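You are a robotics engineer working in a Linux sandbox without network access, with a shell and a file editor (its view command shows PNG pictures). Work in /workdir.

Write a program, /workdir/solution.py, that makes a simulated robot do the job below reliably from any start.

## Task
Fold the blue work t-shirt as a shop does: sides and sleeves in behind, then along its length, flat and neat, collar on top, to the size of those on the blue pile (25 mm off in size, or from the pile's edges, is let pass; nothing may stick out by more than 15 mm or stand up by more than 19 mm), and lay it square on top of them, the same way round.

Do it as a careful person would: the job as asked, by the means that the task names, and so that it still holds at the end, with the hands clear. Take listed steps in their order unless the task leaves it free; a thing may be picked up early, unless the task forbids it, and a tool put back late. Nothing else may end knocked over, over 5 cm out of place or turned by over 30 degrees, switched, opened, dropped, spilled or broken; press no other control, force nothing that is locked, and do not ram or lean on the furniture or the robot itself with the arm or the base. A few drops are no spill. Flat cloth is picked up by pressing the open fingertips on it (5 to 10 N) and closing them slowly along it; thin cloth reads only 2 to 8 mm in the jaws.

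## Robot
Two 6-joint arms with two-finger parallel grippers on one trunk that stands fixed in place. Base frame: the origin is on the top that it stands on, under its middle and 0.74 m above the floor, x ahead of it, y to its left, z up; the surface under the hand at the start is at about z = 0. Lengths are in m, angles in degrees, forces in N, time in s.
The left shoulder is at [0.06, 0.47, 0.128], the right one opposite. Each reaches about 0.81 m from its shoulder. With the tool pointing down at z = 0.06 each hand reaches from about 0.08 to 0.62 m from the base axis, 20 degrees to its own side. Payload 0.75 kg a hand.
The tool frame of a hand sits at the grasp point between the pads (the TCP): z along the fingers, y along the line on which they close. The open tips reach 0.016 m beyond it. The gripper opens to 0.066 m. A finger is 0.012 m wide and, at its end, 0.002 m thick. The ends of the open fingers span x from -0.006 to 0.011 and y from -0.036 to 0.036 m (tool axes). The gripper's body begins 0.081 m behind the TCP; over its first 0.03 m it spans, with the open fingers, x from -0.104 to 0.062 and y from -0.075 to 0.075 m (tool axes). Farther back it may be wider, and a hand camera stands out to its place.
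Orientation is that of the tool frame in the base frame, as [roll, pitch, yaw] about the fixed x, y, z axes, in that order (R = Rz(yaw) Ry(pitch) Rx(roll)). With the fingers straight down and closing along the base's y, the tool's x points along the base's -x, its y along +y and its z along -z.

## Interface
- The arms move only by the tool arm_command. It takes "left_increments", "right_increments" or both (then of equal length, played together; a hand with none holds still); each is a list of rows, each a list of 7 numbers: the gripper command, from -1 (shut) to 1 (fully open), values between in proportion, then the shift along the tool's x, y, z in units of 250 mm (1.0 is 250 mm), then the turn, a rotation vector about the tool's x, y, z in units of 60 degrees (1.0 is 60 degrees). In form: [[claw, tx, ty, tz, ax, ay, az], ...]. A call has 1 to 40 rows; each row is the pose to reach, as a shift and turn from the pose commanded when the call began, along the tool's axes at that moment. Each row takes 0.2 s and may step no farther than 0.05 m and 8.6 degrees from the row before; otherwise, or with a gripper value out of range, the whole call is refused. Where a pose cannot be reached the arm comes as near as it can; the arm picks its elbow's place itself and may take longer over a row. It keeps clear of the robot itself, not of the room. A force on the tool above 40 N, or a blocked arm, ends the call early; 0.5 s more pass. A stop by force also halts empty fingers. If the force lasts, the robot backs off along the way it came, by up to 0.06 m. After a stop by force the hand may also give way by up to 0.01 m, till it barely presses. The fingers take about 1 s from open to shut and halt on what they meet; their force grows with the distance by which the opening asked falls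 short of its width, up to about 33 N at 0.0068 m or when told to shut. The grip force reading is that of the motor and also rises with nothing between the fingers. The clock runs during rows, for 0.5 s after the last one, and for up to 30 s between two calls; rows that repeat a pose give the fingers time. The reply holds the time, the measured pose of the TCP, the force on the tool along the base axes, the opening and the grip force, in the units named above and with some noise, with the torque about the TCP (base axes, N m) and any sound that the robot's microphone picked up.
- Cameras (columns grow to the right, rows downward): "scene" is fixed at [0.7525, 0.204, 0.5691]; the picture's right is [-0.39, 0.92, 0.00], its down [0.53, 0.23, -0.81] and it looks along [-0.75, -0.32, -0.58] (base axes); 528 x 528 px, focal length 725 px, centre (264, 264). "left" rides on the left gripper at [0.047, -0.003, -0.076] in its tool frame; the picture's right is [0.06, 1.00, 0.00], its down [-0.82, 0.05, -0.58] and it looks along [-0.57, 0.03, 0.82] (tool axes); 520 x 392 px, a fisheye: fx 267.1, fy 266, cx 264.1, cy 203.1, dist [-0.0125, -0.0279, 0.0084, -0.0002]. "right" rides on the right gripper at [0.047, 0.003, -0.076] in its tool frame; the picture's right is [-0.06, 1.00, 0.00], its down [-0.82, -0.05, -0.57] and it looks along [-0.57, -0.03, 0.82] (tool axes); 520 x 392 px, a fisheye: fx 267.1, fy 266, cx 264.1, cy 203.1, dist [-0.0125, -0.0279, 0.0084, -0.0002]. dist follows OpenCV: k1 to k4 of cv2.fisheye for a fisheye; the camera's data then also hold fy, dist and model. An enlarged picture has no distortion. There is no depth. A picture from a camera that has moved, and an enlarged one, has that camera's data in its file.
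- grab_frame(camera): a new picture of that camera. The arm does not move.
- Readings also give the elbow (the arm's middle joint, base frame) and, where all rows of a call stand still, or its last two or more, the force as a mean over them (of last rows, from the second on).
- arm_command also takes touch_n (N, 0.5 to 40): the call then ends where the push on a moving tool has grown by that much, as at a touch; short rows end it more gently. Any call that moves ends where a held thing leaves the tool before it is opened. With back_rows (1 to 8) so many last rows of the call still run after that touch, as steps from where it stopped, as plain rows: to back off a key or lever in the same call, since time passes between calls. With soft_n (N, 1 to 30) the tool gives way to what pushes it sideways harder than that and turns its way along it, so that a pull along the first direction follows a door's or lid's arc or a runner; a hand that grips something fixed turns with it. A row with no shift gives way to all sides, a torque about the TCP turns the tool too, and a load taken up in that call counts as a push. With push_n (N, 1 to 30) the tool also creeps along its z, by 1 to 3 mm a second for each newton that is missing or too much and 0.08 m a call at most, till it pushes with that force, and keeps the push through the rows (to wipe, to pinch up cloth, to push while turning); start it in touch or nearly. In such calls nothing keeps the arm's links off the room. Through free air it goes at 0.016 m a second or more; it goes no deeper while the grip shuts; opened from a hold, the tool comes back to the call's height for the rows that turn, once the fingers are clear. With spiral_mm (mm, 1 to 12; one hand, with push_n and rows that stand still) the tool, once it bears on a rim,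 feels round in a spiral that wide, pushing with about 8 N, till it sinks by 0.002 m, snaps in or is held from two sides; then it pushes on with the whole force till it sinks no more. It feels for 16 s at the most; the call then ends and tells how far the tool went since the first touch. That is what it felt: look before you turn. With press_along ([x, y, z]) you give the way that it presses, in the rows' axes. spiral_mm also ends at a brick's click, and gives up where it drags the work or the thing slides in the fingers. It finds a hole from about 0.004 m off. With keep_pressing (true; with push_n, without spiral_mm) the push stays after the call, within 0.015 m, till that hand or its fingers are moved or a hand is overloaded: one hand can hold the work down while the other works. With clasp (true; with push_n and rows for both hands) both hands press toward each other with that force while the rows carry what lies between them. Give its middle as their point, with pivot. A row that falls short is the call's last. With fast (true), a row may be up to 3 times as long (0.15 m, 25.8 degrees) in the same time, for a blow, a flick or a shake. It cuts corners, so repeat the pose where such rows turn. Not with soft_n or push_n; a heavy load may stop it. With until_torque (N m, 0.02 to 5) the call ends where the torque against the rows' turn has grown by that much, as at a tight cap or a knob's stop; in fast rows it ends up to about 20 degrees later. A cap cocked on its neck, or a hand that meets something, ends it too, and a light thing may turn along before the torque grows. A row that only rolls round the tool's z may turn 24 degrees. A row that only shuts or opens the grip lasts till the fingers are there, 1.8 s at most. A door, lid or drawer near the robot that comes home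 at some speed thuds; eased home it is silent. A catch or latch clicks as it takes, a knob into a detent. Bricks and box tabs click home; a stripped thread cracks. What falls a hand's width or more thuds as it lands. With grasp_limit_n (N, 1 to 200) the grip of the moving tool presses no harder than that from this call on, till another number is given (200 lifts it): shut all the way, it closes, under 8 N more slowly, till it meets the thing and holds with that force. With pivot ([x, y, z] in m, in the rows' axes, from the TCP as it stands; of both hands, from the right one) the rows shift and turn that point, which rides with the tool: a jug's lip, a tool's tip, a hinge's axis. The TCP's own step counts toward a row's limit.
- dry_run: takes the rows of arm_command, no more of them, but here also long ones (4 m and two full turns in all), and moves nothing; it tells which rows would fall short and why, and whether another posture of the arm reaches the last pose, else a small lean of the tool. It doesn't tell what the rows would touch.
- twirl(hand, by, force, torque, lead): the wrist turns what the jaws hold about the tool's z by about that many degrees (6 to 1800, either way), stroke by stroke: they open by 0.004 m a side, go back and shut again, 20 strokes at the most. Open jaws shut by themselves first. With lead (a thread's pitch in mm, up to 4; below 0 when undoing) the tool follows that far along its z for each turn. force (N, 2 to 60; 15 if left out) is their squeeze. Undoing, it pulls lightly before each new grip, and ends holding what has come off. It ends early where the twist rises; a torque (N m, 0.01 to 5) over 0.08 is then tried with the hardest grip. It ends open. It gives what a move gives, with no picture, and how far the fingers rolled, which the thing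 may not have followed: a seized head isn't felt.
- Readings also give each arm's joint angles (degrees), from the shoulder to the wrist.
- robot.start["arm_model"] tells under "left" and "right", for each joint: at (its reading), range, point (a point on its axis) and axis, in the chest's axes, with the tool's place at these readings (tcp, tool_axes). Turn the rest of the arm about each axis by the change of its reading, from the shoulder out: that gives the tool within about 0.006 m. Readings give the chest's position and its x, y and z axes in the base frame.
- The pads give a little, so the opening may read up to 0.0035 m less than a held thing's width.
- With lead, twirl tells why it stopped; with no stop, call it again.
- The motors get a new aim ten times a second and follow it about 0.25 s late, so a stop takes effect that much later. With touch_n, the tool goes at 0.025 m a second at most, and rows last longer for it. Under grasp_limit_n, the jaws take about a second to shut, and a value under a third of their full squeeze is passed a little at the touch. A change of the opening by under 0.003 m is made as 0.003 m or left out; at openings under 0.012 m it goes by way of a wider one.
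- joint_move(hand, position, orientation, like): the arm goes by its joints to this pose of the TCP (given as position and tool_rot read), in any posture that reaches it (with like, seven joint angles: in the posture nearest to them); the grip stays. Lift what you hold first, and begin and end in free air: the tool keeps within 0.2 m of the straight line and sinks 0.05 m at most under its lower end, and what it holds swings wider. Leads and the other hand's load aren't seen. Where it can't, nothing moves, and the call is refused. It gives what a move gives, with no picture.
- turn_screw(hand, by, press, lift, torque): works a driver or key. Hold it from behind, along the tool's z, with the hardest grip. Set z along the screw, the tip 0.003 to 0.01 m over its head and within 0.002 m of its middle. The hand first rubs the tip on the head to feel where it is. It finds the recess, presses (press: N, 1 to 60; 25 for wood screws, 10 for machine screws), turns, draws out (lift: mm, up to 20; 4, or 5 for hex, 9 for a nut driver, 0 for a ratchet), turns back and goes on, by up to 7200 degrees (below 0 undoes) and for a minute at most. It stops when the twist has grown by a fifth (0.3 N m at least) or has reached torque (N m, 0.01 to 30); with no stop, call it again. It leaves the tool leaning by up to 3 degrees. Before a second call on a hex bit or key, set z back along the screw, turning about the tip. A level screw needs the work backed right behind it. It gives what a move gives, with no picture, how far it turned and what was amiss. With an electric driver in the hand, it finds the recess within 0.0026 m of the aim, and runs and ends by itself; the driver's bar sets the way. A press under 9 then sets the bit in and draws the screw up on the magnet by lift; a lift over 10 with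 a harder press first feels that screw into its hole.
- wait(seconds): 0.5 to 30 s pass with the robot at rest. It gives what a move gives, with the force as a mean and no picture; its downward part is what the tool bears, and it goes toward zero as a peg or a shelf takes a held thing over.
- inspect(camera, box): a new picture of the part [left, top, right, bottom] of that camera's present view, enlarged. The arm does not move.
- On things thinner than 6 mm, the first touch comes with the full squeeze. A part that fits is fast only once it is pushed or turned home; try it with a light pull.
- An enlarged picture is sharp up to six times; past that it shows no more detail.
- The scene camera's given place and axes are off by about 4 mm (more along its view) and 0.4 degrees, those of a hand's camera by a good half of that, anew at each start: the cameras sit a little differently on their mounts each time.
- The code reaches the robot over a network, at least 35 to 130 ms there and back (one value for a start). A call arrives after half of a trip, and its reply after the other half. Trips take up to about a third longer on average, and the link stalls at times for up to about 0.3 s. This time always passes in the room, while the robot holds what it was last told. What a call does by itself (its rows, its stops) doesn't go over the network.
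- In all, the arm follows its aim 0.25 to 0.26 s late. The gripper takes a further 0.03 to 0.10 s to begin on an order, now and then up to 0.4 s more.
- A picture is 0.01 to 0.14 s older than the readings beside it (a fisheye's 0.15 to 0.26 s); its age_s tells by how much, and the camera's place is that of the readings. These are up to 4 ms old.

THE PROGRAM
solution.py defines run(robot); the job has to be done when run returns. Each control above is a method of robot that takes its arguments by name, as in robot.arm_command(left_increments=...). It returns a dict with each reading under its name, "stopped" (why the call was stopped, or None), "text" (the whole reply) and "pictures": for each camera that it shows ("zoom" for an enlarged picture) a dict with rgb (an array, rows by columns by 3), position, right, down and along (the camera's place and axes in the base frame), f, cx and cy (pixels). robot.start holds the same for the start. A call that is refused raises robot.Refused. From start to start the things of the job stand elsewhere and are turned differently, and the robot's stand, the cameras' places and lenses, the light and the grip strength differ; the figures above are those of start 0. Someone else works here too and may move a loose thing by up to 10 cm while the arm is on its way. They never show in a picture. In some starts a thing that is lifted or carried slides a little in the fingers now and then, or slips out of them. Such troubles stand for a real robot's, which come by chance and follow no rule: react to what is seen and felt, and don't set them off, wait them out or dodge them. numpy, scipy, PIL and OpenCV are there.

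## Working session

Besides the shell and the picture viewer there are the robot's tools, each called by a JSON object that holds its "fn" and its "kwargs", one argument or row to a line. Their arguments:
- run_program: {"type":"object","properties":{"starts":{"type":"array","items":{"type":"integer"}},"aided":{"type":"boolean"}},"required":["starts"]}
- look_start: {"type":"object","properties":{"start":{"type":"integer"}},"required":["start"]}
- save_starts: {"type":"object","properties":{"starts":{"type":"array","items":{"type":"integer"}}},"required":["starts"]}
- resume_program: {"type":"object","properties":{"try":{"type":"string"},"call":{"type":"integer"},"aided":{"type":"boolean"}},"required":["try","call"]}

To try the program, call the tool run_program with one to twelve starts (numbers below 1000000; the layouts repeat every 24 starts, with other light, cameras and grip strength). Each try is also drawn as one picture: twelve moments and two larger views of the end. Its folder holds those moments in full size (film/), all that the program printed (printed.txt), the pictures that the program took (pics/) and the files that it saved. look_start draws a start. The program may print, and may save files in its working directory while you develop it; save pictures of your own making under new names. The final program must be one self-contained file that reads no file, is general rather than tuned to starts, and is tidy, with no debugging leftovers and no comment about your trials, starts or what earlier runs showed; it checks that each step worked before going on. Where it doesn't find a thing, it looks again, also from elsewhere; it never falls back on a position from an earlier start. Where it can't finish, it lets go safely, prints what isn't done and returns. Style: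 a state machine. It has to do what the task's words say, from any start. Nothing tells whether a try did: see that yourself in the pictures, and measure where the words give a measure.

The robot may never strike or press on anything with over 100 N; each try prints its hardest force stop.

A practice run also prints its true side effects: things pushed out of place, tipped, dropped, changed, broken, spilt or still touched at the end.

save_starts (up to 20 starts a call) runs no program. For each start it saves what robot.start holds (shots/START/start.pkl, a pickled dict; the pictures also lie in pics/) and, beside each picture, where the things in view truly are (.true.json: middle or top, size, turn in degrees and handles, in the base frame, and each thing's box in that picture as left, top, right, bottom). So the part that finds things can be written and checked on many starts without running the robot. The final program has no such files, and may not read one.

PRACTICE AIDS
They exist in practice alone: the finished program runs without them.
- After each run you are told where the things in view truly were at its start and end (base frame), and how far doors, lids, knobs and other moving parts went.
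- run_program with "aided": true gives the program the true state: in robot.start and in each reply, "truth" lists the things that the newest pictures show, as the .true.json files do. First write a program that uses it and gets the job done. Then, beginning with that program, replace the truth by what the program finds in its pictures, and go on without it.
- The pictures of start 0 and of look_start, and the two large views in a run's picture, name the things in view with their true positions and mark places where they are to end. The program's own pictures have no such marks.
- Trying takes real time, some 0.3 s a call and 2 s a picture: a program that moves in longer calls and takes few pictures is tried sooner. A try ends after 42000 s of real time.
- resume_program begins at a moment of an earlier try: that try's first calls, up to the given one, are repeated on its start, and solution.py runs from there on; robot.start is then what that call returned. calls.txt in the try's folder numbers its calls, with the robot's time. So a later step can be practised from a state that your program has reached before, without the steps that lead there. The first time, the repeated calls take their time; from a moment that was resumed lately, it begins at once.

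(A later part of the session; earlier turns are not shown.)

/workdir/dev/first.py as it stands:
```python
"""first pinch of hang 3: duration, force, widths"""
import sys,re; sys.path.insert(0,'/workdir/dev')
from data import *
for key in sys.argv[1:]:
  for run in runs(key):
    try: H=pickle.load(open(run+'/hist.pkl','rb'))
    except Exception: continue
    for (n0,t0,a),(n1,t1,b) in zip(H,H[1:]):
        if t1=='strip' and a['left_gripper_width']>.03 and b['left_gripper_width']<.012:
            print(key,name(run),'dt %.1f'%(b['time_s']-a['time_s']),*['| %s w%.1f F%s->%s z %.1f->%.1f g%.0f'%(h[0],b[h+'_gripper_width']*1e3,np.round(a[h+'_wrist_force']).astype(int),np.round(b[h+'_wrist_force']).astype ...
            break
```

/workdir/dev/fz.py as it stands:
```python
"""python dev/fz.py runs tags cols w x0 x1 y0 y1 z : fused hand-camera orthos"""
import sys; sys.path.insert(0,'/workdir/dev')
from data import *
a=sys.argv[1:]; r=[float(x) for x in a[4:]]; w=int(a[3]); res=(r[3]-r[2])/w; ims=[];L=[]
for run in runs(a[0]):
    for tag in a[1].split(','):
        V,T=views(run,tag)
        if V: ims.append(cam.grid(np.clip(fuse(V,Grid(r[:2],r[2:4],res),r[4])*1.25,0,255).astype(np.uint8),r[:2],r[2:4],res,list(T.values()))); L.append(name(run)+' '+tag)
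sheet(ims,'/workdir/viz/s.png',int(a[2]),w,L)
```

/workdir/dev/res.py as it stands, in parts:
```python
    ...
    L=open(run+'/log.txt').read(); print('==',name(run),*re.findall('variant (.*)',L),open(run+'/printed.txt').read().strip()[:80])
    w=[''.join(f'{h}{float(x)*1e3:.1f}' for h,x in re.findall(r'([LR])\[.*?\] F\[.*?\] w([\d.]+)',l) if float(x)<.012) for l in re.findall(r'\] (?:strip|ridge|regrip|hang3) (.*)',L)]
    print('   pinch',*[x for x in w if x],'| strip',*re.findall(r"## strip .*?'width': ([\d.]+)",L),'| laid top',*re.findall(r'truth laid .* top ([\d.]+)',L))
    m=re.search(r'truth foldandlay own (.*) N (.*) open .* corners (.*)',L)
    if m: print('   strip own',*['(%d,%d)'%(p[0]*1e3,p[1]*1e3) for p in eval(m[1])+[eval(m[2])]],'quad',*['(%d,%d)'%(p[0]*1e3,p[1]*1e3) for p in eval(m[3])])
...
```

```bash
cd /workdir; mkdir -p dev/old035 && cp dev/{core,find,motion,job,devtail,variants}.py dev/old035/; sed -i 's/(?:strip|ridge|regrip|hang3)/(?:strip|lifted|ridge|regrip|layonpile|hang3)/; s/truth foldandlay/truth takefold/' dev/res.py; python dev/fz.py 035 sweep 4 440 .1 .6 -.11 .36 .05 && python dev/prof.py 035; python dev/first.py 035; python dev/res.py 035
```

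```text
652 12 0.035 3                           strip 138|143 140|145 142|147 138|147 210|165 w 282 286 290 286 376 final 341 348 343 325 300 d  26| 32  31| 32 hem +58 top 70
653 12 0.035 9                           strip 141|134 143|136 143|136 139|136 241|144 w 276 280 280 276 386 final 320 330 334 312 282 d  36|  9  41|  9 hem +36 top 74
654 12 0.045 3                           strip 140|129 142|135 138|137 134|139 222|159 w 270 278 276 274 382 final 320 324 320 300 284 d  38| 13  35| 11 hem +19 top 77
655 12 0.045 9                           strip 143|136 149|138 141|140 139|140 189|184 w 280 288 282 280 374 final 315 318 315 306 286 d  18| 17  12| 18 hem +55 top 84
656 16 0.035 3                           strip 125|152 129|156 129|158 129|160 215|166 w 278 286 288 290 382 final 344 342 336 316 294 d  47| 20  44| 12 hem +56 top 71
657 16 0.035 9                           strip 125|168 127|170 127|172 123|170 209|158 w 294 298 300 294 368 final 337 337 321 311 295 d  46| -4  47| -8 hem +30 top 73
659 16 0.045 9                           strip 118|167 116|167 116|169 114|169 198|187 w 286 284 286 284 386 final 360 359 334 314 286 d  62| 12  61| 14 hem +26 top 69
660 20 0.035 3                           strip 137|140 133|142 131|142 129|144 221|148 w 278 276 274 274 370 final 312 324 326 312 288 d  13| 22  26| 22 hem +33 top 72
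661 20 0.035 9                           strip 132|147 136|149 134|153 128|157 206|147 w 280 286 288 286 354 final 311 319 315 313 289 d  49|-19  48|-15 hem +63 top 85
662 20 0.045 3                           strip 133|136 133|138 131|140 129|140 201|166 w 270 272 272 270 368 final 335 333 321 303 281 d  33| 32  34| 27 hem +24 top 74
663 20 0.045 9                           strip 134|149 130|149 124|149 120|151 192|167 w 284 280 274 272 360 final 314 328 318 306 282 d  18| 13  41|  7 hem +37 top 74
035 652 dt 2.2 | l w7.4 F[-1 -6 15]->[-3 13 11] z 22.0->22.0 g15 | r w6.6 F[ 7  4 14]->[12  8 13] z 22.8->22.5 g17
035 653 dt 5.6 | l w6.5 F[  1 -10  15]->[-1  7 11] z 19.7->20.1 g17 | r w7.0 F[ 7  4 17]->[10  7 16] z 23.9->23.5 g14
035 654 dt 5.6 | l w6.8 F[ 0  0 12]->[  3 -15  12] z 21.4->20.7 g13 | r w7.6 F[ 6  4 15]->[ 8  6 16] z 21.2->21.3 g10
035 655 dt 3.1 | l w4.2 F[-4 13 13]->[  2 -13  12] z 23.7->22.8 g29 | r w6.5 F[ 2  1 13]->[ 1  0 11] z 24.2->23.7 g19
035 656 dt 2.1 | l w6.4 F[ 0 -8 18]->[-2 10 13] z 22.9->22.6 g18 | r w6.2 F[ 9  6 16]->[-10  -8  12] z 16.4->16.5 g21
035 657 dt 5.6 | l w6.1 F[ 0 -5 16]->[-2 10 11] z 21.2->21.1 g16 | r w6.5 F[ 9  6 16]->[-3 -3 11] z 24.7->24.9 g17
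035 659 dt 2.1 | l w6.4 F[ 0 -4 15]->[-1  3 14] z 25.8->25.9 g28 | r w6.7 F[ 3  2 15]->[ 9  8 16] z 22.4->22.3 g19
035 660 dt 5.5 | l w6.3 F[-1 -6 19]->[-1  4 17] z 24.6->24.4 g25 | r w7.3 F[-1 -2 19]->[-6 -4 16] z 21.3->21.5 g16
035 661 dt 5.5 | l w3.9 F[-2  8 20]->[ 2 -9 17] z 24.6->22.2 g10 | r w3.9 F[-4 -4 20]->[ 8  5 18] z 16.4->16.1 g26
035 662 dt 2.4 | l w6.7 F[ 0 -6 20]->[ 0  5 16] z 24.8->23.9 g18 | r w8.1 F[-2 -4 20]->[-7 -5 17] z 20.9->21.1 g16
035 663 dt 5.6 | l w7.5 F[ 0 -7 21]->[  3 -14  18] z 23.6->23.6 g16 | r w8.3 F[ 6  4 19]->[ 8  6 16] z 25.2->25.2 g14
== 652 12 0.035 3 
   pinch L7.4R6.6 L7.0R6.2 L6.6R6.2 L6.2R6.2 | strip 0.29 | laid top 0.072
   strip own (419,204) (296,191) (354,-327) (320,-335) (348,-462) quad (465,-450) (473,201) (204,179) (203,-460)
   sides -167|173 -170|167 -160|157 -148|144 len -200|177 N(-184,-1) own (-120,-145)(-127,94)(-113,56)(-89,-23) quad (171,-145)(173,136)(-166,172)(-133,-179) top 0.07
== 653 12 0.035 9 
   pinch L6.5R7.0 L6.2R6.5 L6.0R5.2 L6.0R5.2 | strip 0.284 | laid top 0.079
   strip own (409,206) (302,187) (357,-332) (302,-334) (339,-465) quad (470,-444) (473,197) (196,191) (193,-460)
   sides -161|165 -159|168 -146|158 -143|140 len -187|190 N(-182,20) own (-132,-105)(-124,74)(-114,26)(-113,-30) quad (158,-142)(177,127)(-147,183)(-153,-162) top 0.074
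== 654 12 0.045 3 
   pinch L6.8R7.6 L6.5R7.0 L6.5R6.8 L6.3R6.7 | strip 0.29 | laid top 0.083
   strip own (412,199) (253,191) (346,-316) (304,-334) (342,-462) quad (474,-446) (476,191) (188,179) (230,-464)
   sides -156|166 -154|163 -141|157 -134|147 len -184|182 N(-172,20) own (-146,-82)(-138,114)(-79,35)(-91,-7) quad (162,-143)(167,139)(-159,145)(-143,-155) top 0.077
== 655 12 0.045 9 
   pinch L4.2R6.5 L3.9R6.2 L3.9R6.2 L7.0R7.5 L6.8R7.0 L6.5R7.0 | strip 0.286 | laid top 0.09
   strip own (411,198) (314,174) (343,-339) (316,-352) (339,-470) quad (466,-453) (473,188) (205,181) (201,-465)
   sides -149|153 -155|158 -159|146 -155|137 len -169|202 N(-144,3) own (-133,-122)(-111,84)(-80,42)(-84,-60) quad (195,116)(-121,140)(-139,-144)(174,-158) top 0.084
== 656 16 0.035 3 
   pinch L6.4R6.2 L6.3R6.0 L6.2R4.5 L6.0R4.3 | strip 0.304 | laid top 0.076
   strip own (407,202) (262,202) (374,-309) (312,-331) (357,-455) quad (481,-442) (481,206) (187,200) (209,-448)
   sides -169|171 -165|168 -152|160 -143|150 len -189|179 N(-176,3) own (-146,-141)(-134,116)(-89,38)(-89,-46) quad (164,-141)(165,156)(-143,185)(-150,-153) top 0.071
== 657 16 0.035 9 
   pinch L6.1R6.5 L5.3R6.1 L5.0R4.6 L4.9R4.6 | strip 0.282 | laid top 0.074
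   strip own (425,209) (280,185) (343,-304) (299,-331) (357,-456) quad (484,-432) (474,207) (217,187) (189,-423)
   sides -159|173 -161|152 -151|151 -148|142 len -199|175 N(-181,11) own (-136,-122)(-131,82)(-108,92)(-94,-9) quad (166,-143)(169,141)(-138,173)(-142,-164) top 0.073
== 658 16 0.045 3 Not done: the shirt slipped from a hand
   pinch | strip | laid top
   
== 659 16 0.045 9 
   pinch L6.4R6.7 L6.4R6.4 L6.2R5.0 L6.2R5.0 | strip 0.298 | laid top 0.072
   strip own (415,203) (241,214) (376,-301) (305,-332) (364,-448) quad (494,-443) (479,205) (195,212) (206,-432)
   sides -177|177 -170|166 -159|150 -149|135 len -197|175 N(-172,-3) own (-149,-105)(-132,122)(-88,38)(-116,-15) quad (168,-145)(166,136)(-136,175)(-146,-184) top 0.069
== 660 20 0.035 3 
   pinch L6.3R7.3 L5.9R6.6 L5.9R6.3 L5.9R6.3 | strip 0.284 | laid top 0.073
   strip own (401,204) (233,216) (358,-293) (300,-335) (345,-449) quad (477,-441) (485,192) (192,212) (202,-434)
   sides -162|158 -164|155 -157|149 -142|137 len -200|177 N(-185,-5) own (-124,-108)(-132,125)(-90,40)(-133,-36) quad (170,-140)(167,138)(-152,165)(-144,-190) top 0.072
== 661 20 0.035 9 
   pinch L3.9R3.9 L3.6R3.9 L3.6R3.9 L3.4R3.4 L3.4R3.4 L3.4R3.4 | strip 0.276 | laid top 0.086
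   strip own (343,171) (349,139) (331,-319) (280,-357) (346,-480) quad (472,-450) (466,188) (246,190) (197,-451)
   sides -140|172 -143|167 -149|160 -141|147 len -192|178 N(-170,39) own (-128,10)(-122,131)(-80,136)(-102,-27) quad (164,-149)(177,140)(-133,164)(-129,-153) top 0.085
== 662 20 0.045 3 
   pinch L6.7R8.1 L6.4R6.4 L6.1R6.1 L6.1R6.1 | strip 0.286 | laid top 0.075
   strip own (398,207) (255,199) (361,-316) (296,-330) (349,-462) quad (472,-448) (473,195) (182,186) (208,-454)
   sides -162|168 -156|160 -146|148 -145|133 len -185|179 N(-178,3) own (-150,-106)(-141,85)(-102,36)(-102,-51) quad (167,132)(-154,161)(-160,-154)(155,-146) top 0.074
== 663 20 0.045 9 
   pinch L7.5R8.3 L6.7R7.5 L6.5R6.7 L6.5R6.7 | strip 0.282 | laid top 0.077
   strip own (411,215) (276,208) (376,-309) (311,-326) (356,-452) quad (492,-432) (478,207) (192,193) (220,-452)
   sides -158|154 -172|151 -161|145 -152|137 len -176|189 N(-154,-6) own (-99,-164)(-143,45)(-71,-5)(-79,-30) quad (188,-132)(168,135)(-142,152)(-100,-192) top 0.074
```

View /workdir/viz/s.png

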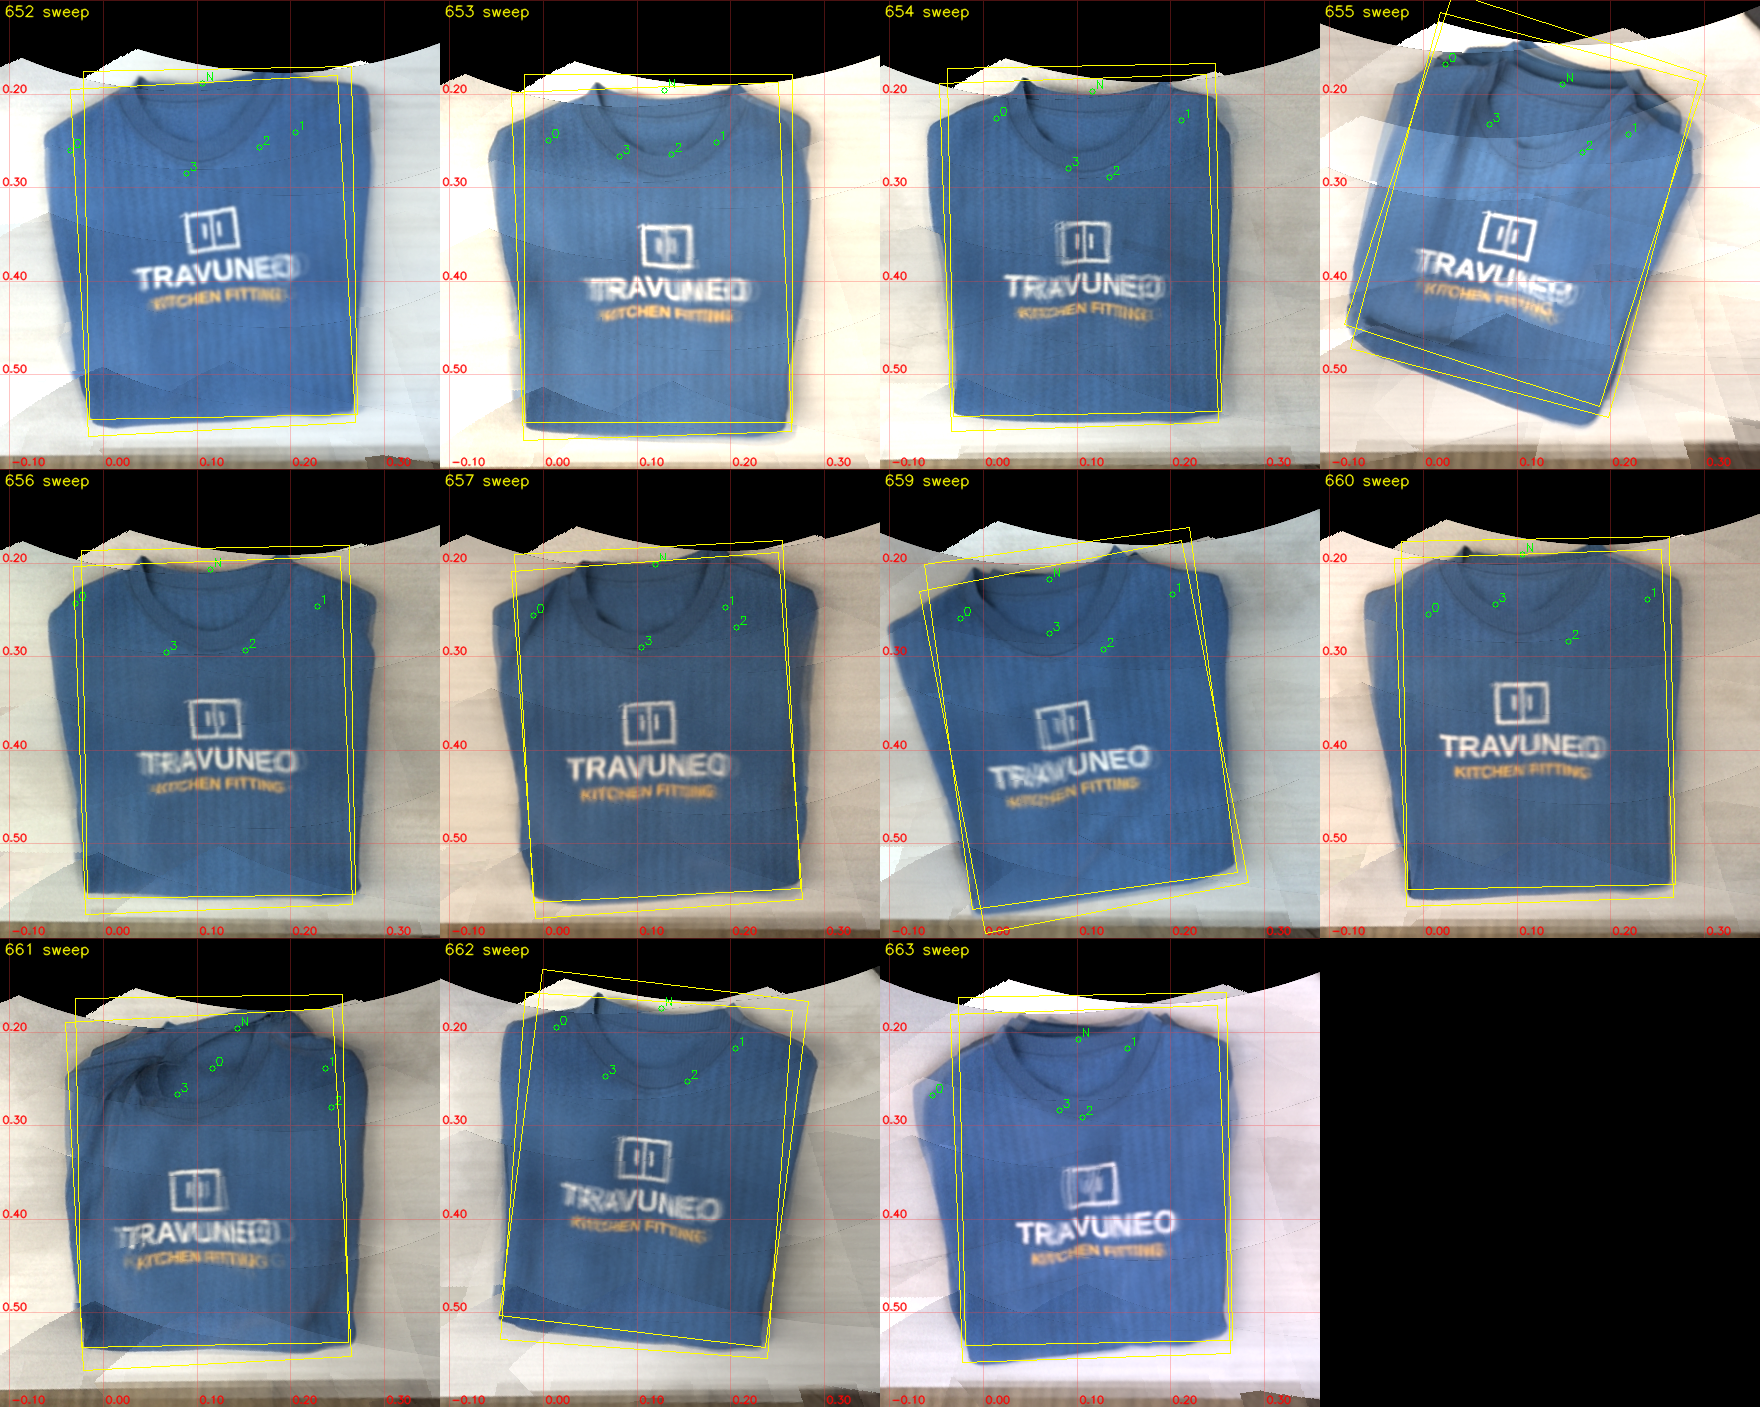

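```bash
cd /workdir; python dev/fz.py 035 turn 3 600 .12 .6 -.52 .32 .005; cat runs/035_start658/log.txt | cut -c1-260 | tail -42
```

```text
[37 t=57.6 real=441] pickup L[0.342 0.461 0.071] F[ 1 -2  4] w0.0048 R[ 0.347 -0.022  0.285] F[ -9 -13 -10] w0.0041 
[38 t=59.2 real=495] pickup L[0.342 0.461 0.071] F[-2  0 -1] w0.0398 
[39 t=60.3 real=520] pickup L[0.341 0.49  0.15 ] F[ 0  0 -4] w0.0398 
## rested
   truth rested own [[0.382, 0.299, 0.002], [0.37, 0.441, 0.043], [0.337, -0.084, 0.127], [0.243, 0.184, 0.049]] N [0.361, -0.053, 0.151] open 0.19 top 0.299 corners [[0.388, -0.053, 0.228], [0.363, 0.448, 0.051], [0.288, 0.424, 0.059], [0.31, -0.064, 0.1]]
## fetch_pile
[41 t=62.0 real=556] fetchpile L[0.46  0.484 0.305] F[-11   0  -7] w0.0658 
[43 t=64.2 real=597] fetchpile L[0.459 0.424 0.305] F[-11   2  -7] w0.0658 
## push [0.386 0.449] 0.126 [0.376 0.149] 0
   truth push own [[0.382, 0.299, 0.002], [0.37, 0.441, 0.043], [0.336, -0.084, 0.127], [0.243, 0.184, 0.049]] N [0.361, -0.053, 0.151] open 0.19 top 0.299 corners [[0.388, -0.053, 0.228], [0.363, 0.448, 0.051], [0.288, 0.424, 0.059], [0.309, -0.064, 0.1]]
   slabs ([0.379, 0.45, 0.029], 91.0) ([0.362, 0.444, 0.009], 89.0)
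[46 t=67.0 real=644] push L[0.389 0.62  0.055] F[1 1 3] w0.0658 
[48 t=72.4 real=745] push L[0.354 0.301 0.024] F[-4  6  3] w0.0659 R[ 0.351 -0.319  0.289] F[8 4 4] w0.0039 
[49 t=74.0 real=777] push L[0.351 0.324 0.169] F[ 0 -1 -5] w0.0658 
## plan [0.376 0.149] -0.544
[50 t=75.7 real=817] plan L[0.4   0.243 0.305] F[-10   7  -9] w0.0658 
[52 t=77.4 real=859] plan L[0.283 0.126 0.306] F[-6 10 -9] w0.0658 
[54 t=78.8 real=889] plan L[0.223 0.062 0.305] F[ -5  14 -10] w0.0658 
[56 t=83.3 real=980] plan L[0.344 0.18  0.298] F[ 7 -8  6] w0.0658 
## push [0.361 0.147] 0.328 [0.361 0.122] 0
   truth push own [[0.367, 0.009, 0.002], [0.346, 0.137, 0.043], [0.29, -0.38, 0.146], [0.211, -0.087, 0.045]] N [0.319, -0.35, 0.159] open 0.22 top 0.306 corners [[0.357, -0.369, 0.228], [0.346, 0.137, 0.043], [0.265, 0.118, 0.058], [0.27, -0.363, 0.121]]
   slabs ([0.355, 0.146, 0.029], 92.0) ([0.341, 0.152, 0.009], 91.0)
[59 t=88.4 real=1090] push L[0.35  0.321 0.059] F[ 2 -1  3] w0.0658 
[61 t=90.5 real=1136] push L[0.347 0.271 0.019] F[-7  5  2] w0.0658 R[ 0.353 -0.348  0.29 ] F[8 4 5] w0.0039 
[62 t=92.1 real=1167] push L[0.344 0.295 0.169] F[ 0  0 -5] w0.0658 
## plan [0.361 0.122] 0.076
[63 t=93.8 real=1207] plan L[0.46  0.303 0.304] F[-13   5  -9] w0.0658 
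[65 t=96.0 real=1255] plan L[0.281 0.124 0.304] F[-4  8 -7] w0.0658 
[67 t=97.6 real=1285] plan L[0.223 0.063 0.303] F[-2  2 -1] w0.0658 
## spread
   truth spread own [[0.368, -0.026, 0.002], [0.347, 0.104, 0.043], [0.289, -0.409, 0.147], [0.211, -0.119, 0.045]] N [0.319, -0.379, 0.16] open 0.22 top 0.307 corners [[0.356, -0.399, 0.23], [0.347, 0.104, 0.043], [0.266, 0.085, 0.058], [0.269, -0.392, 0.123]
   slabs ([0.357, 0.111, 0.029], 92.0) ([0.343, 0.118, 0.009], 91.0)
[70 t=100.0 real=1331] spread L[0.326 0.121 0.083] F[ 1 -1  4] w0.0498 
[72 t=101.1 real=1352] spread L[0.324 0.124 0.056] F[ 1  1 18] w0.0497 
[73 t=102.7 real=1388] spread L[0.313 0.115 0.056] F[-2 -4 16] w0.0015 
[74 t=107.2 real=1472] spread L[0.542 0.398 0.561] F[-10  -1 -13] w0.0011 R[ 0.55  -0.2    0.521] F[-12  -4 -12] w0.0041 
[75 t=111.1 real=1540] spread R[ 0.452 -0.196  0.137] F[-4 -3 -2] w0.0039 stopped in row 14 (left hand): the held thing left the tool; the commanded pose is now the measured one
     text: stopped in row 14 (left hand): the held thing left the tool; the commanded pose is now the measured one
[76 t=112.8 real=1572] spread R[ 0.453 -0.195  0.137] F[6 3 2] w0.0659 
[77 t=114.0 real=1582] spread L[0.547 0.408 0.65 ] F[-10   1 -13] w0.0000 R[ 0.453 -0.195  0.258] F[-11  -8  -6] w0.0659 
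[78 t=117.2 real=1584] spread L[0.324 0.426 0.314] F[ 7 -2  5] w0.0000 R[ 0.322 -0.422  0.317] F[8 2 5] w0.0659 
[79 t=119.9 real=1586] spread L[ 0.251 -0.008  0.404] F[ -4  11 -10] w0.0000 
```

View /workdir/viz/s.png

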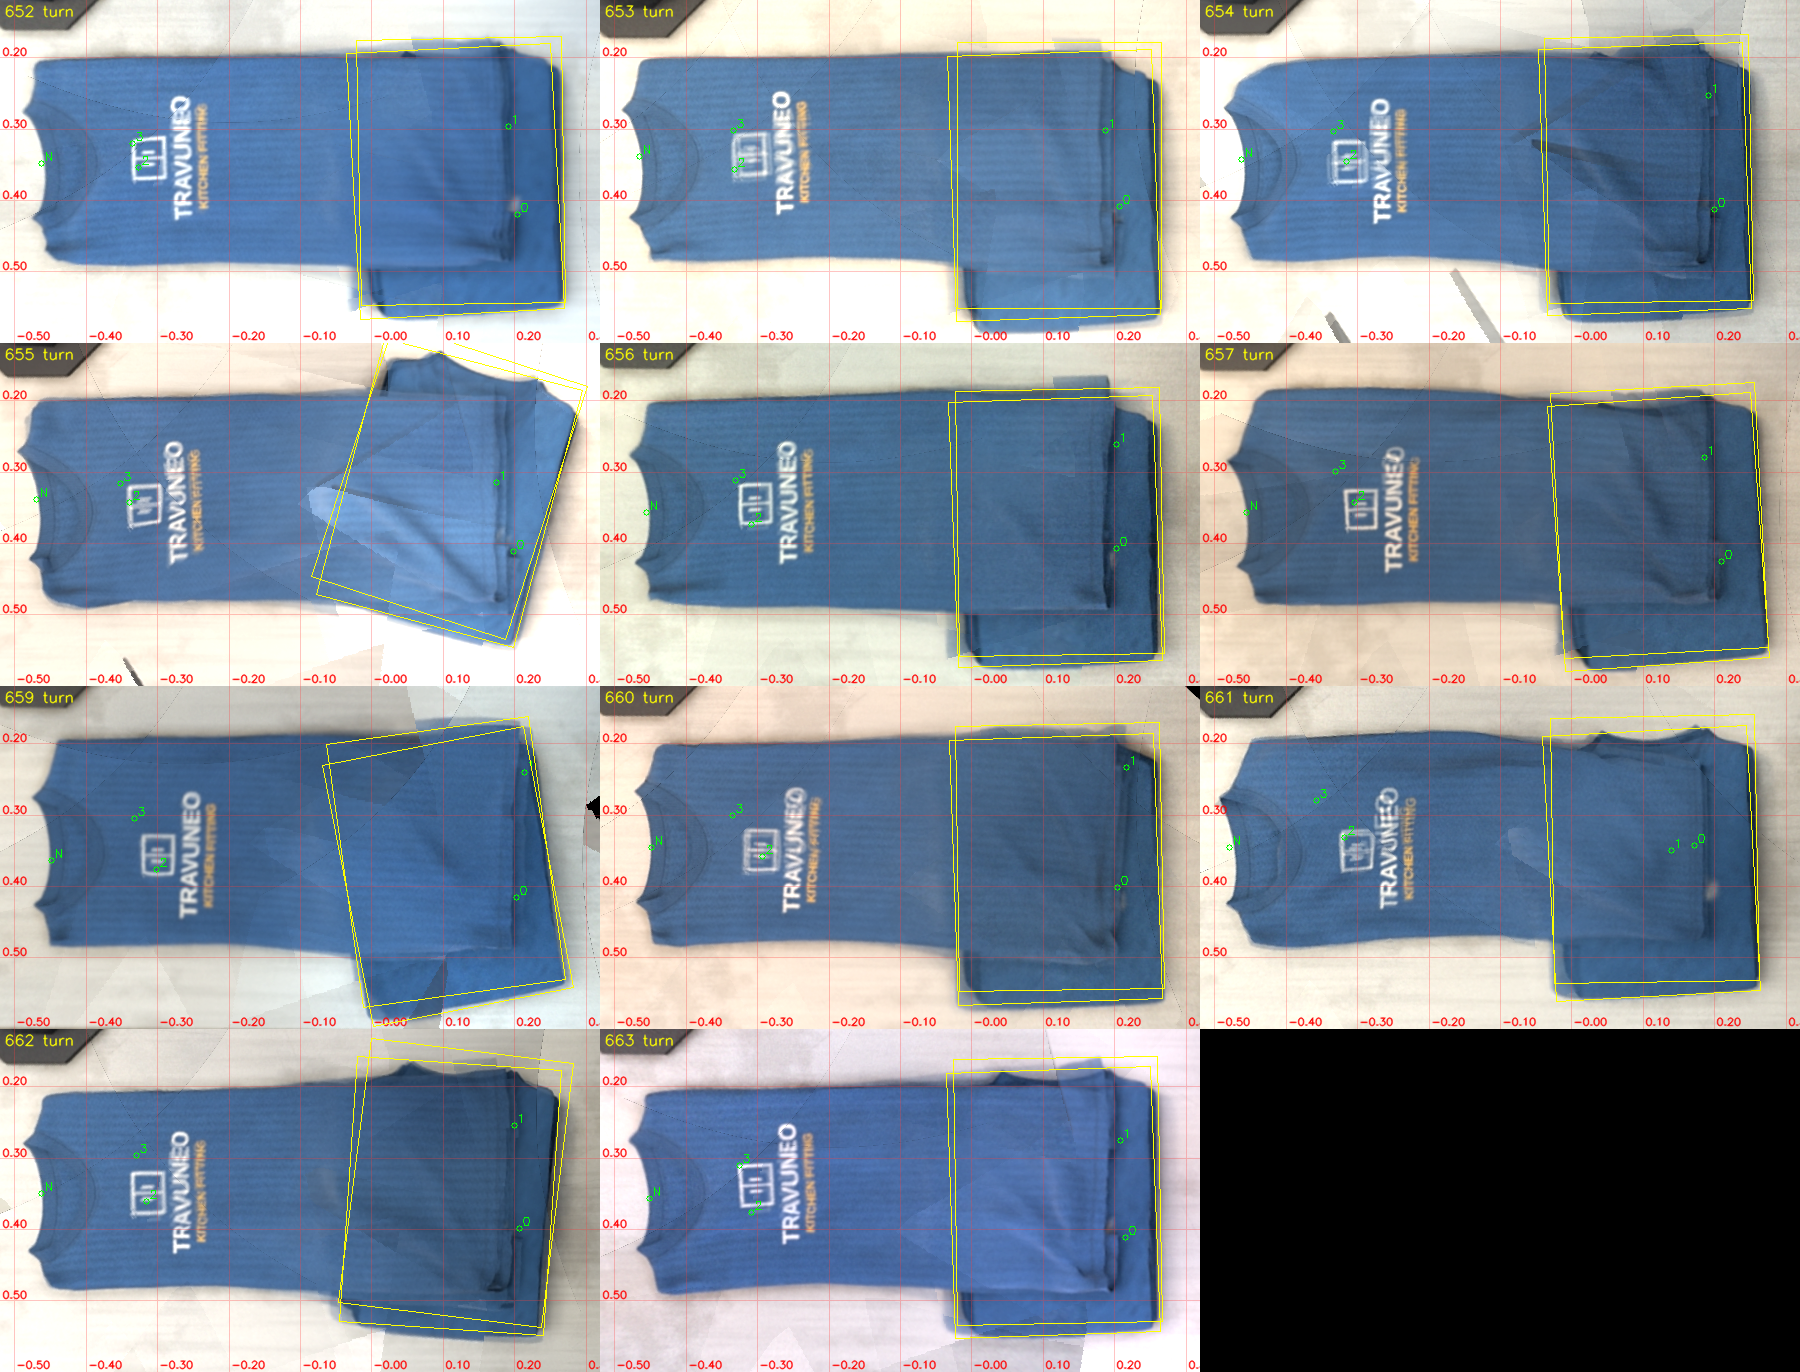

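```bash
cd /workdir && python dev/fz.py 035 up 3 600 .12 .66 -.36 .5 .005; python dev/early.py 035; for n in 655 659 661 662; do echo == $n; grep -E "## (push|plan|side|pile)|slabs|neck found" runs/035_start$n/log.txt | cut -c1-200 | head -14; done; grep -E "\] (side|hang2|turn) " runs/035_start661/log.txt | cut -c1-200; grep "truth \(foldsides\|hang2\|turn\)" runs/035_start661/log.txt | cut -c1-200
```

```text
035 652       L 4.3 3.9 R 4.7 3.9 tip-H1 [-20.  -3.] rest H0-H1 0.27 | 2nd 2.3 2.3 [ -3. -12.   0.] up 9
035 653       L 4.7 4.4 R 4.7 4.4 tip-H1 [-17.  -7.] rest H0-H1 0.30 | 2nd 4.9 4.7 [-25. -13.  -5.] up 22
035 654       L 4.7 4.5 R 6.7 4.3 tip-H1 [-4. 20.] rest H0-H1 0.24 | 2nd 2.5 2.3 [-6.  8. -2.] up 19
035 655       L 4.4 4.4 R 6.5 4.9 tip-H1 [-18.   5.] rest H0-H1 0.22 | 2nd 3.9 3.6 [ -5. -13.  -2.] up 9
035 656       L 5.3 5.0 R 4.8 4.2 tip-H1 [-12.  14.] rest H0-H1 0.27 | 2nd 0.0 1.8 1.7 [ 38.  -6. -17.] up 39
035 657       L 4.8 4.6 R 4.3 3.7 tip-H1 [-19.   9.] rest H0-H1 0.21 | 2nd 2.5 2.3 [-38.   9.  -1.] up 12
035 658       L 5.7 4.8 R 7.6 4.1 tip-H1 [-8.  8.] rest H0-H1 0.15 | 2nd 1.5 1.1 0.0 0.0 0.0 0.0 0.0 [-35.   5.   0.] up nan
035 659       L 4.2 3.9 R 6.7 5.9 tip-H1 [-26.   0.] rest H0-H1 0.24 | 2nd 0.0 3.9 3.9 [-37.   1.  -7.] up 34
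035 660       L 4.6 4.2 R 4.6 3.8 tip-H1 [-17.   7.] rest H0-H1 0.24 | 2nd 0.0 4.2 3.8 [-29.   3.  -5.] up 24
035 661 slide L 4.8 4.5 R 4.8 4.2 tip-H1 [-24.   2.] rest H0-H1 0.20 | 2nd 2.8 2.8 [-23.   6.  -4.] up 37
035 662 slide L 4.3 4.3 R 6.1 4.3 tip-H1 [-8.  9.] rest H0-H1 0.19 | 2nd 3.2 2.9 [-36.  -6.  -5.] up 24
035 663       L 4.7 4.0 R 7.5 4.3 tip-H1 [-21.   1.] rest H0-H1 0.23 | 2nd 3.0 3.0 [-10.  -7. -13.] up 4
== 655
## pile {'centre': [0.299, 0.237], 'heading': -7.988, 'length': 0.344, 'width': 0.276} -0.814
## push [0.298 0.236] -8.118 [0.355 0.122] 0
   slabs ([0.292, 0.234, 0.029], 81.0) ([0.276, 0.234, 0.009], 79.0)
## plan [0.333 0.121] -14.691
   slabs ([0.329, 0.108, 0.029], 75.0) ([0.313, 0.109, 0.009], 72.0)
   neck found [ 0.356 -0.245] truth [ 0.356 -0.245] True
## side [ 0.412 -0.197] [0.43  0.383]
   slabs ([0.329, 0.108, 0.029], 75.0) ([0.313, 0.109, 0.009], 72.0)
   slabs ([0.329, 0.108, 0.029], 75.0) ([0.313, 0.109, 0.009], 72.0)
   slabs ([0.329, 0.108, 0.029], 75.0) ([0.313, 0.109, 0.009], 72.0)
## push [0.335 0.106] -17.324 [0.299 0.237] 8.0
   slabs ([0.329, 0.108, 0.029], 75.0) ([0.313, 0.109, 0.009], 72.0)
## plan [0.319 0.225] -11.282
## push [0.34  0.222] -14.437 [0.299 0.237] 8.0
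== 659
## pile {'centre': [0.367, 0.308], 'heading': -19.191, 'length': 0.348, 'width': 0.277} -0.82
## push [0.37  0.309] -20.014 [0.37  0.122] 0
   slabs ([0.368, 0.313, 0.029], 71.0) ([0.354, 0.304, 0.009], 69.0)
## plan [0.37  0.122] -0.945
## push [0.385 0.131] 12.072 [0.375 0.106] 0
   slabs ([0.388, 0.131, 0.029], 103.0) ([0.368, 0.13, 0.009], 101.0)
## plan [0.379 0.105] 10.655
   slabs ([0.386, 0.106, 0.029], 101.0) ([0.365, 0.104, 0.009], 98.0)
   neck found [ 0.397 -0.21 ] truth [ 0.397 -0.21 ] True
## side [ 0.451 -0.162] [0.376 0.388]
   slabs ([0.386, 0.107, 0.029], 101.0) ([0.366, 0.104, 0.009], 98.0)
   slabs ([0.386, 0.107, 0.029], 101.0) ([0.366, 0.104, 0.009], 98.0)
   slabs ([0.386, 0.107, 0.029], 101.0) ([0.366, 0.104, 0.009], 98.0)
## push [0.382 0.108] 7.783 [0.367 0.308] -3.191
== 661
## pile {'centre': [0.366, 0.328], 'heading': -10.75, 'length': 0.344, 'width': 0.275} -0.814
## push [0.367 0.329] -10.516 [0.367 0.122] 0
   slabs ([0.363, 0.326, 0.029], 80.0) ([0.348, 0.324, 0.009], 77.0)
## plan [0.367 0.122] -0.003
   slabs ([0.368, 0.112, 0.029], 93.0) ([0.348, 0.116, 0.009], 91.0)
   neck found [ 0.384 -0.241] truth [ 0.384 -0.241] True
## side [ 0.436 -0.19 ] [0.382 0.373]
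   slabs ([0.368, 0.112, 0.029], 93.0) ([0.348, 0.116, 0.009], 91.0)
   slabs ([0.368, 0.112, 0.029], 93.0) ([0.348, 0.116, 0.009], 91.0)
   slabs ([0.368, 0.112, 0.029], 93.0) ([0.348, 0.116, 0.009], 91.0)
## push [0.371 0.123] 0.155 [0.382 0.328] 3.554
   slabs ([0.368, 0.112, 0.029], 93.0) ([0.348, 0.116, 0.009], 91.0)
## plan [0.38  0.302] 2.69
   slabs ([0.388, 0.298, 0.029], 91.0) ([0.366, 0.287, 0.009], 91.0)
== 662
## pile {'centre': [0.327, 0.229], 'heading': -4.401, 'length': 0.346, 'width': 0.275} -0.814
## push [0.327 0.229] -4.828 [0.355 0.122] 0
   slabs ([0.319, 0.23, 0.029], 85.0) ([0.302, 0.233, 0.009], 82.0)
## plan [0.355 0.122] -4.29
   slabs ([0.353, 0.11, 0.029], 86.0) ([0.335, 0.118, 0.009], 83.0)
   neck found [ 0.382 -0.247] truth [ 0.382 -0.247] True
## side [ 0.438 -0.201] [0.423 0.362]
   slabs ([0.353, 0.11, 0.029], 86.0) ([0.335, 0.118, 0.009], 83.0)
   slabs ([0.353, 0.11, 0.029], 86.0) ([0.335, 0.118, 0.009], 83.0)
   slabs ([0.353, 0.11, 0.029], 86.0) ([0.335, 0.118, 0.009], 83.0)
## push [0.361 0.112] -5.269 [0.327 0.229] 8.0
   slabs ([0.353, 0.11, 0.029], 86.0) ([0.335, 0.118, 0.009], 83.0)
## plan [0.328 0.227] 3.319
   slabs ([0.323, 0.225, 0.029], 102.0) ([0.308, 0.213, 0.009], 99.0)
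[99 t=133.8 real=1353] side L[0.384 0.371 0.05 ] F[ 0 -1  3] w0.0445 R[ 0.44  -0.197  0.049] F[1 1 3] w0.0451 
[102 t=134.9 real=1364] side L[0.384 0.371 0.021] F[2 0 4] w0.0445 R[ 0.441 -0.195  0.018] F[2 1 6] w0.0451 
[103 t=140.4 real=1500] side L[0.383 0.37  0.019] F[2 0 3] w0.0028 R[ 0.44  -0.192  0.017] F[6 4 9] w0.0056 
[104 t=145.0 real=1581] side L[0.351 0.194 0.55 ] F[-1  1  2] w0.0028 R[ 0.358 -0.449  0.543] F[ 0  2 -5] w0.0034 
[106 t=148.3 real=1627] hang2 L[0.187 0.183 0.33 ] F[ 4 -8  5] w0.0028 R[ 0.181 -0.454  0.317] F[3 1 3] w0.0034 
[108 t=151.9 real=1696] turn L[0.465 0.175 0.073] F[-8  6  0] w0.0028 R[ 0.467 -0.436  0.034] F[-8 -1  1] w0.0034 
[109 t=153.1 real=1723] turn L[0.466 0.175 0.073] F[-3  3  2] w0.0297 R[ 0.468 -0.436  0.034] F[-9 -1  1] w0.0302 
[110 t=154.3 real=1734] turn L[0.478 0.181 0.185] F[-9  6 -4] w0.0297 R[ 0.48  -0.446  0.139] F[ 0  0 -4] w0.0302 
[111 t=156.5 real=1735] turn L[0.401 0.235 0.3  ] F[ 5 -3 -2] w0.0658 R[ 0.343 -0.248  0.305] F[-4 -3 -6] w0.0661 
[114 t=158.6 real=1738] turn L[0.399 0.179 0.311] F[-10   9  -8] w0.0658 R[ 0.23  -0.184  0.305] F[4 6 4] w0.0661 
[117 t=160.8 real=1741] turn R[ 0.4   -0.369  0.308] F[-8 -3 -5] w0.0661 
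   truth foldsides own [[0.468, 0.408, 0.003], [0.273, 0.312, 0.007], [0.21, -0.136, 0.001], [0.523, -0.097, 0.001]] N [0.31, -0.238, 0.002] open 0.68 top 0.071 corners [[0.586, -0.128, 0.009], [0.468
   truth hang2 own [[0.38, 0.167, 0.414], [0.39, 0.135, 0.196], [0.348, -0.332, 0.068], [0.403, -0.368, 0.338]] N [0.374, -0.474, 0.409] open 0.14 top 0.55 corners [[0.369, -0.489, 0.34], [0.377, 0.18
   truth turn own [[0.22, 0.172, 0.19], [0.345, 0.142, 0.045], [0.33, -0.32, 0.001], [0.247, -0.372, 0.108]] N [0.166, -0.475, 0.178] open 0.32 top 0.323 corners [[0.402, 0.105, 0.048], [0.189, 0.199,
```

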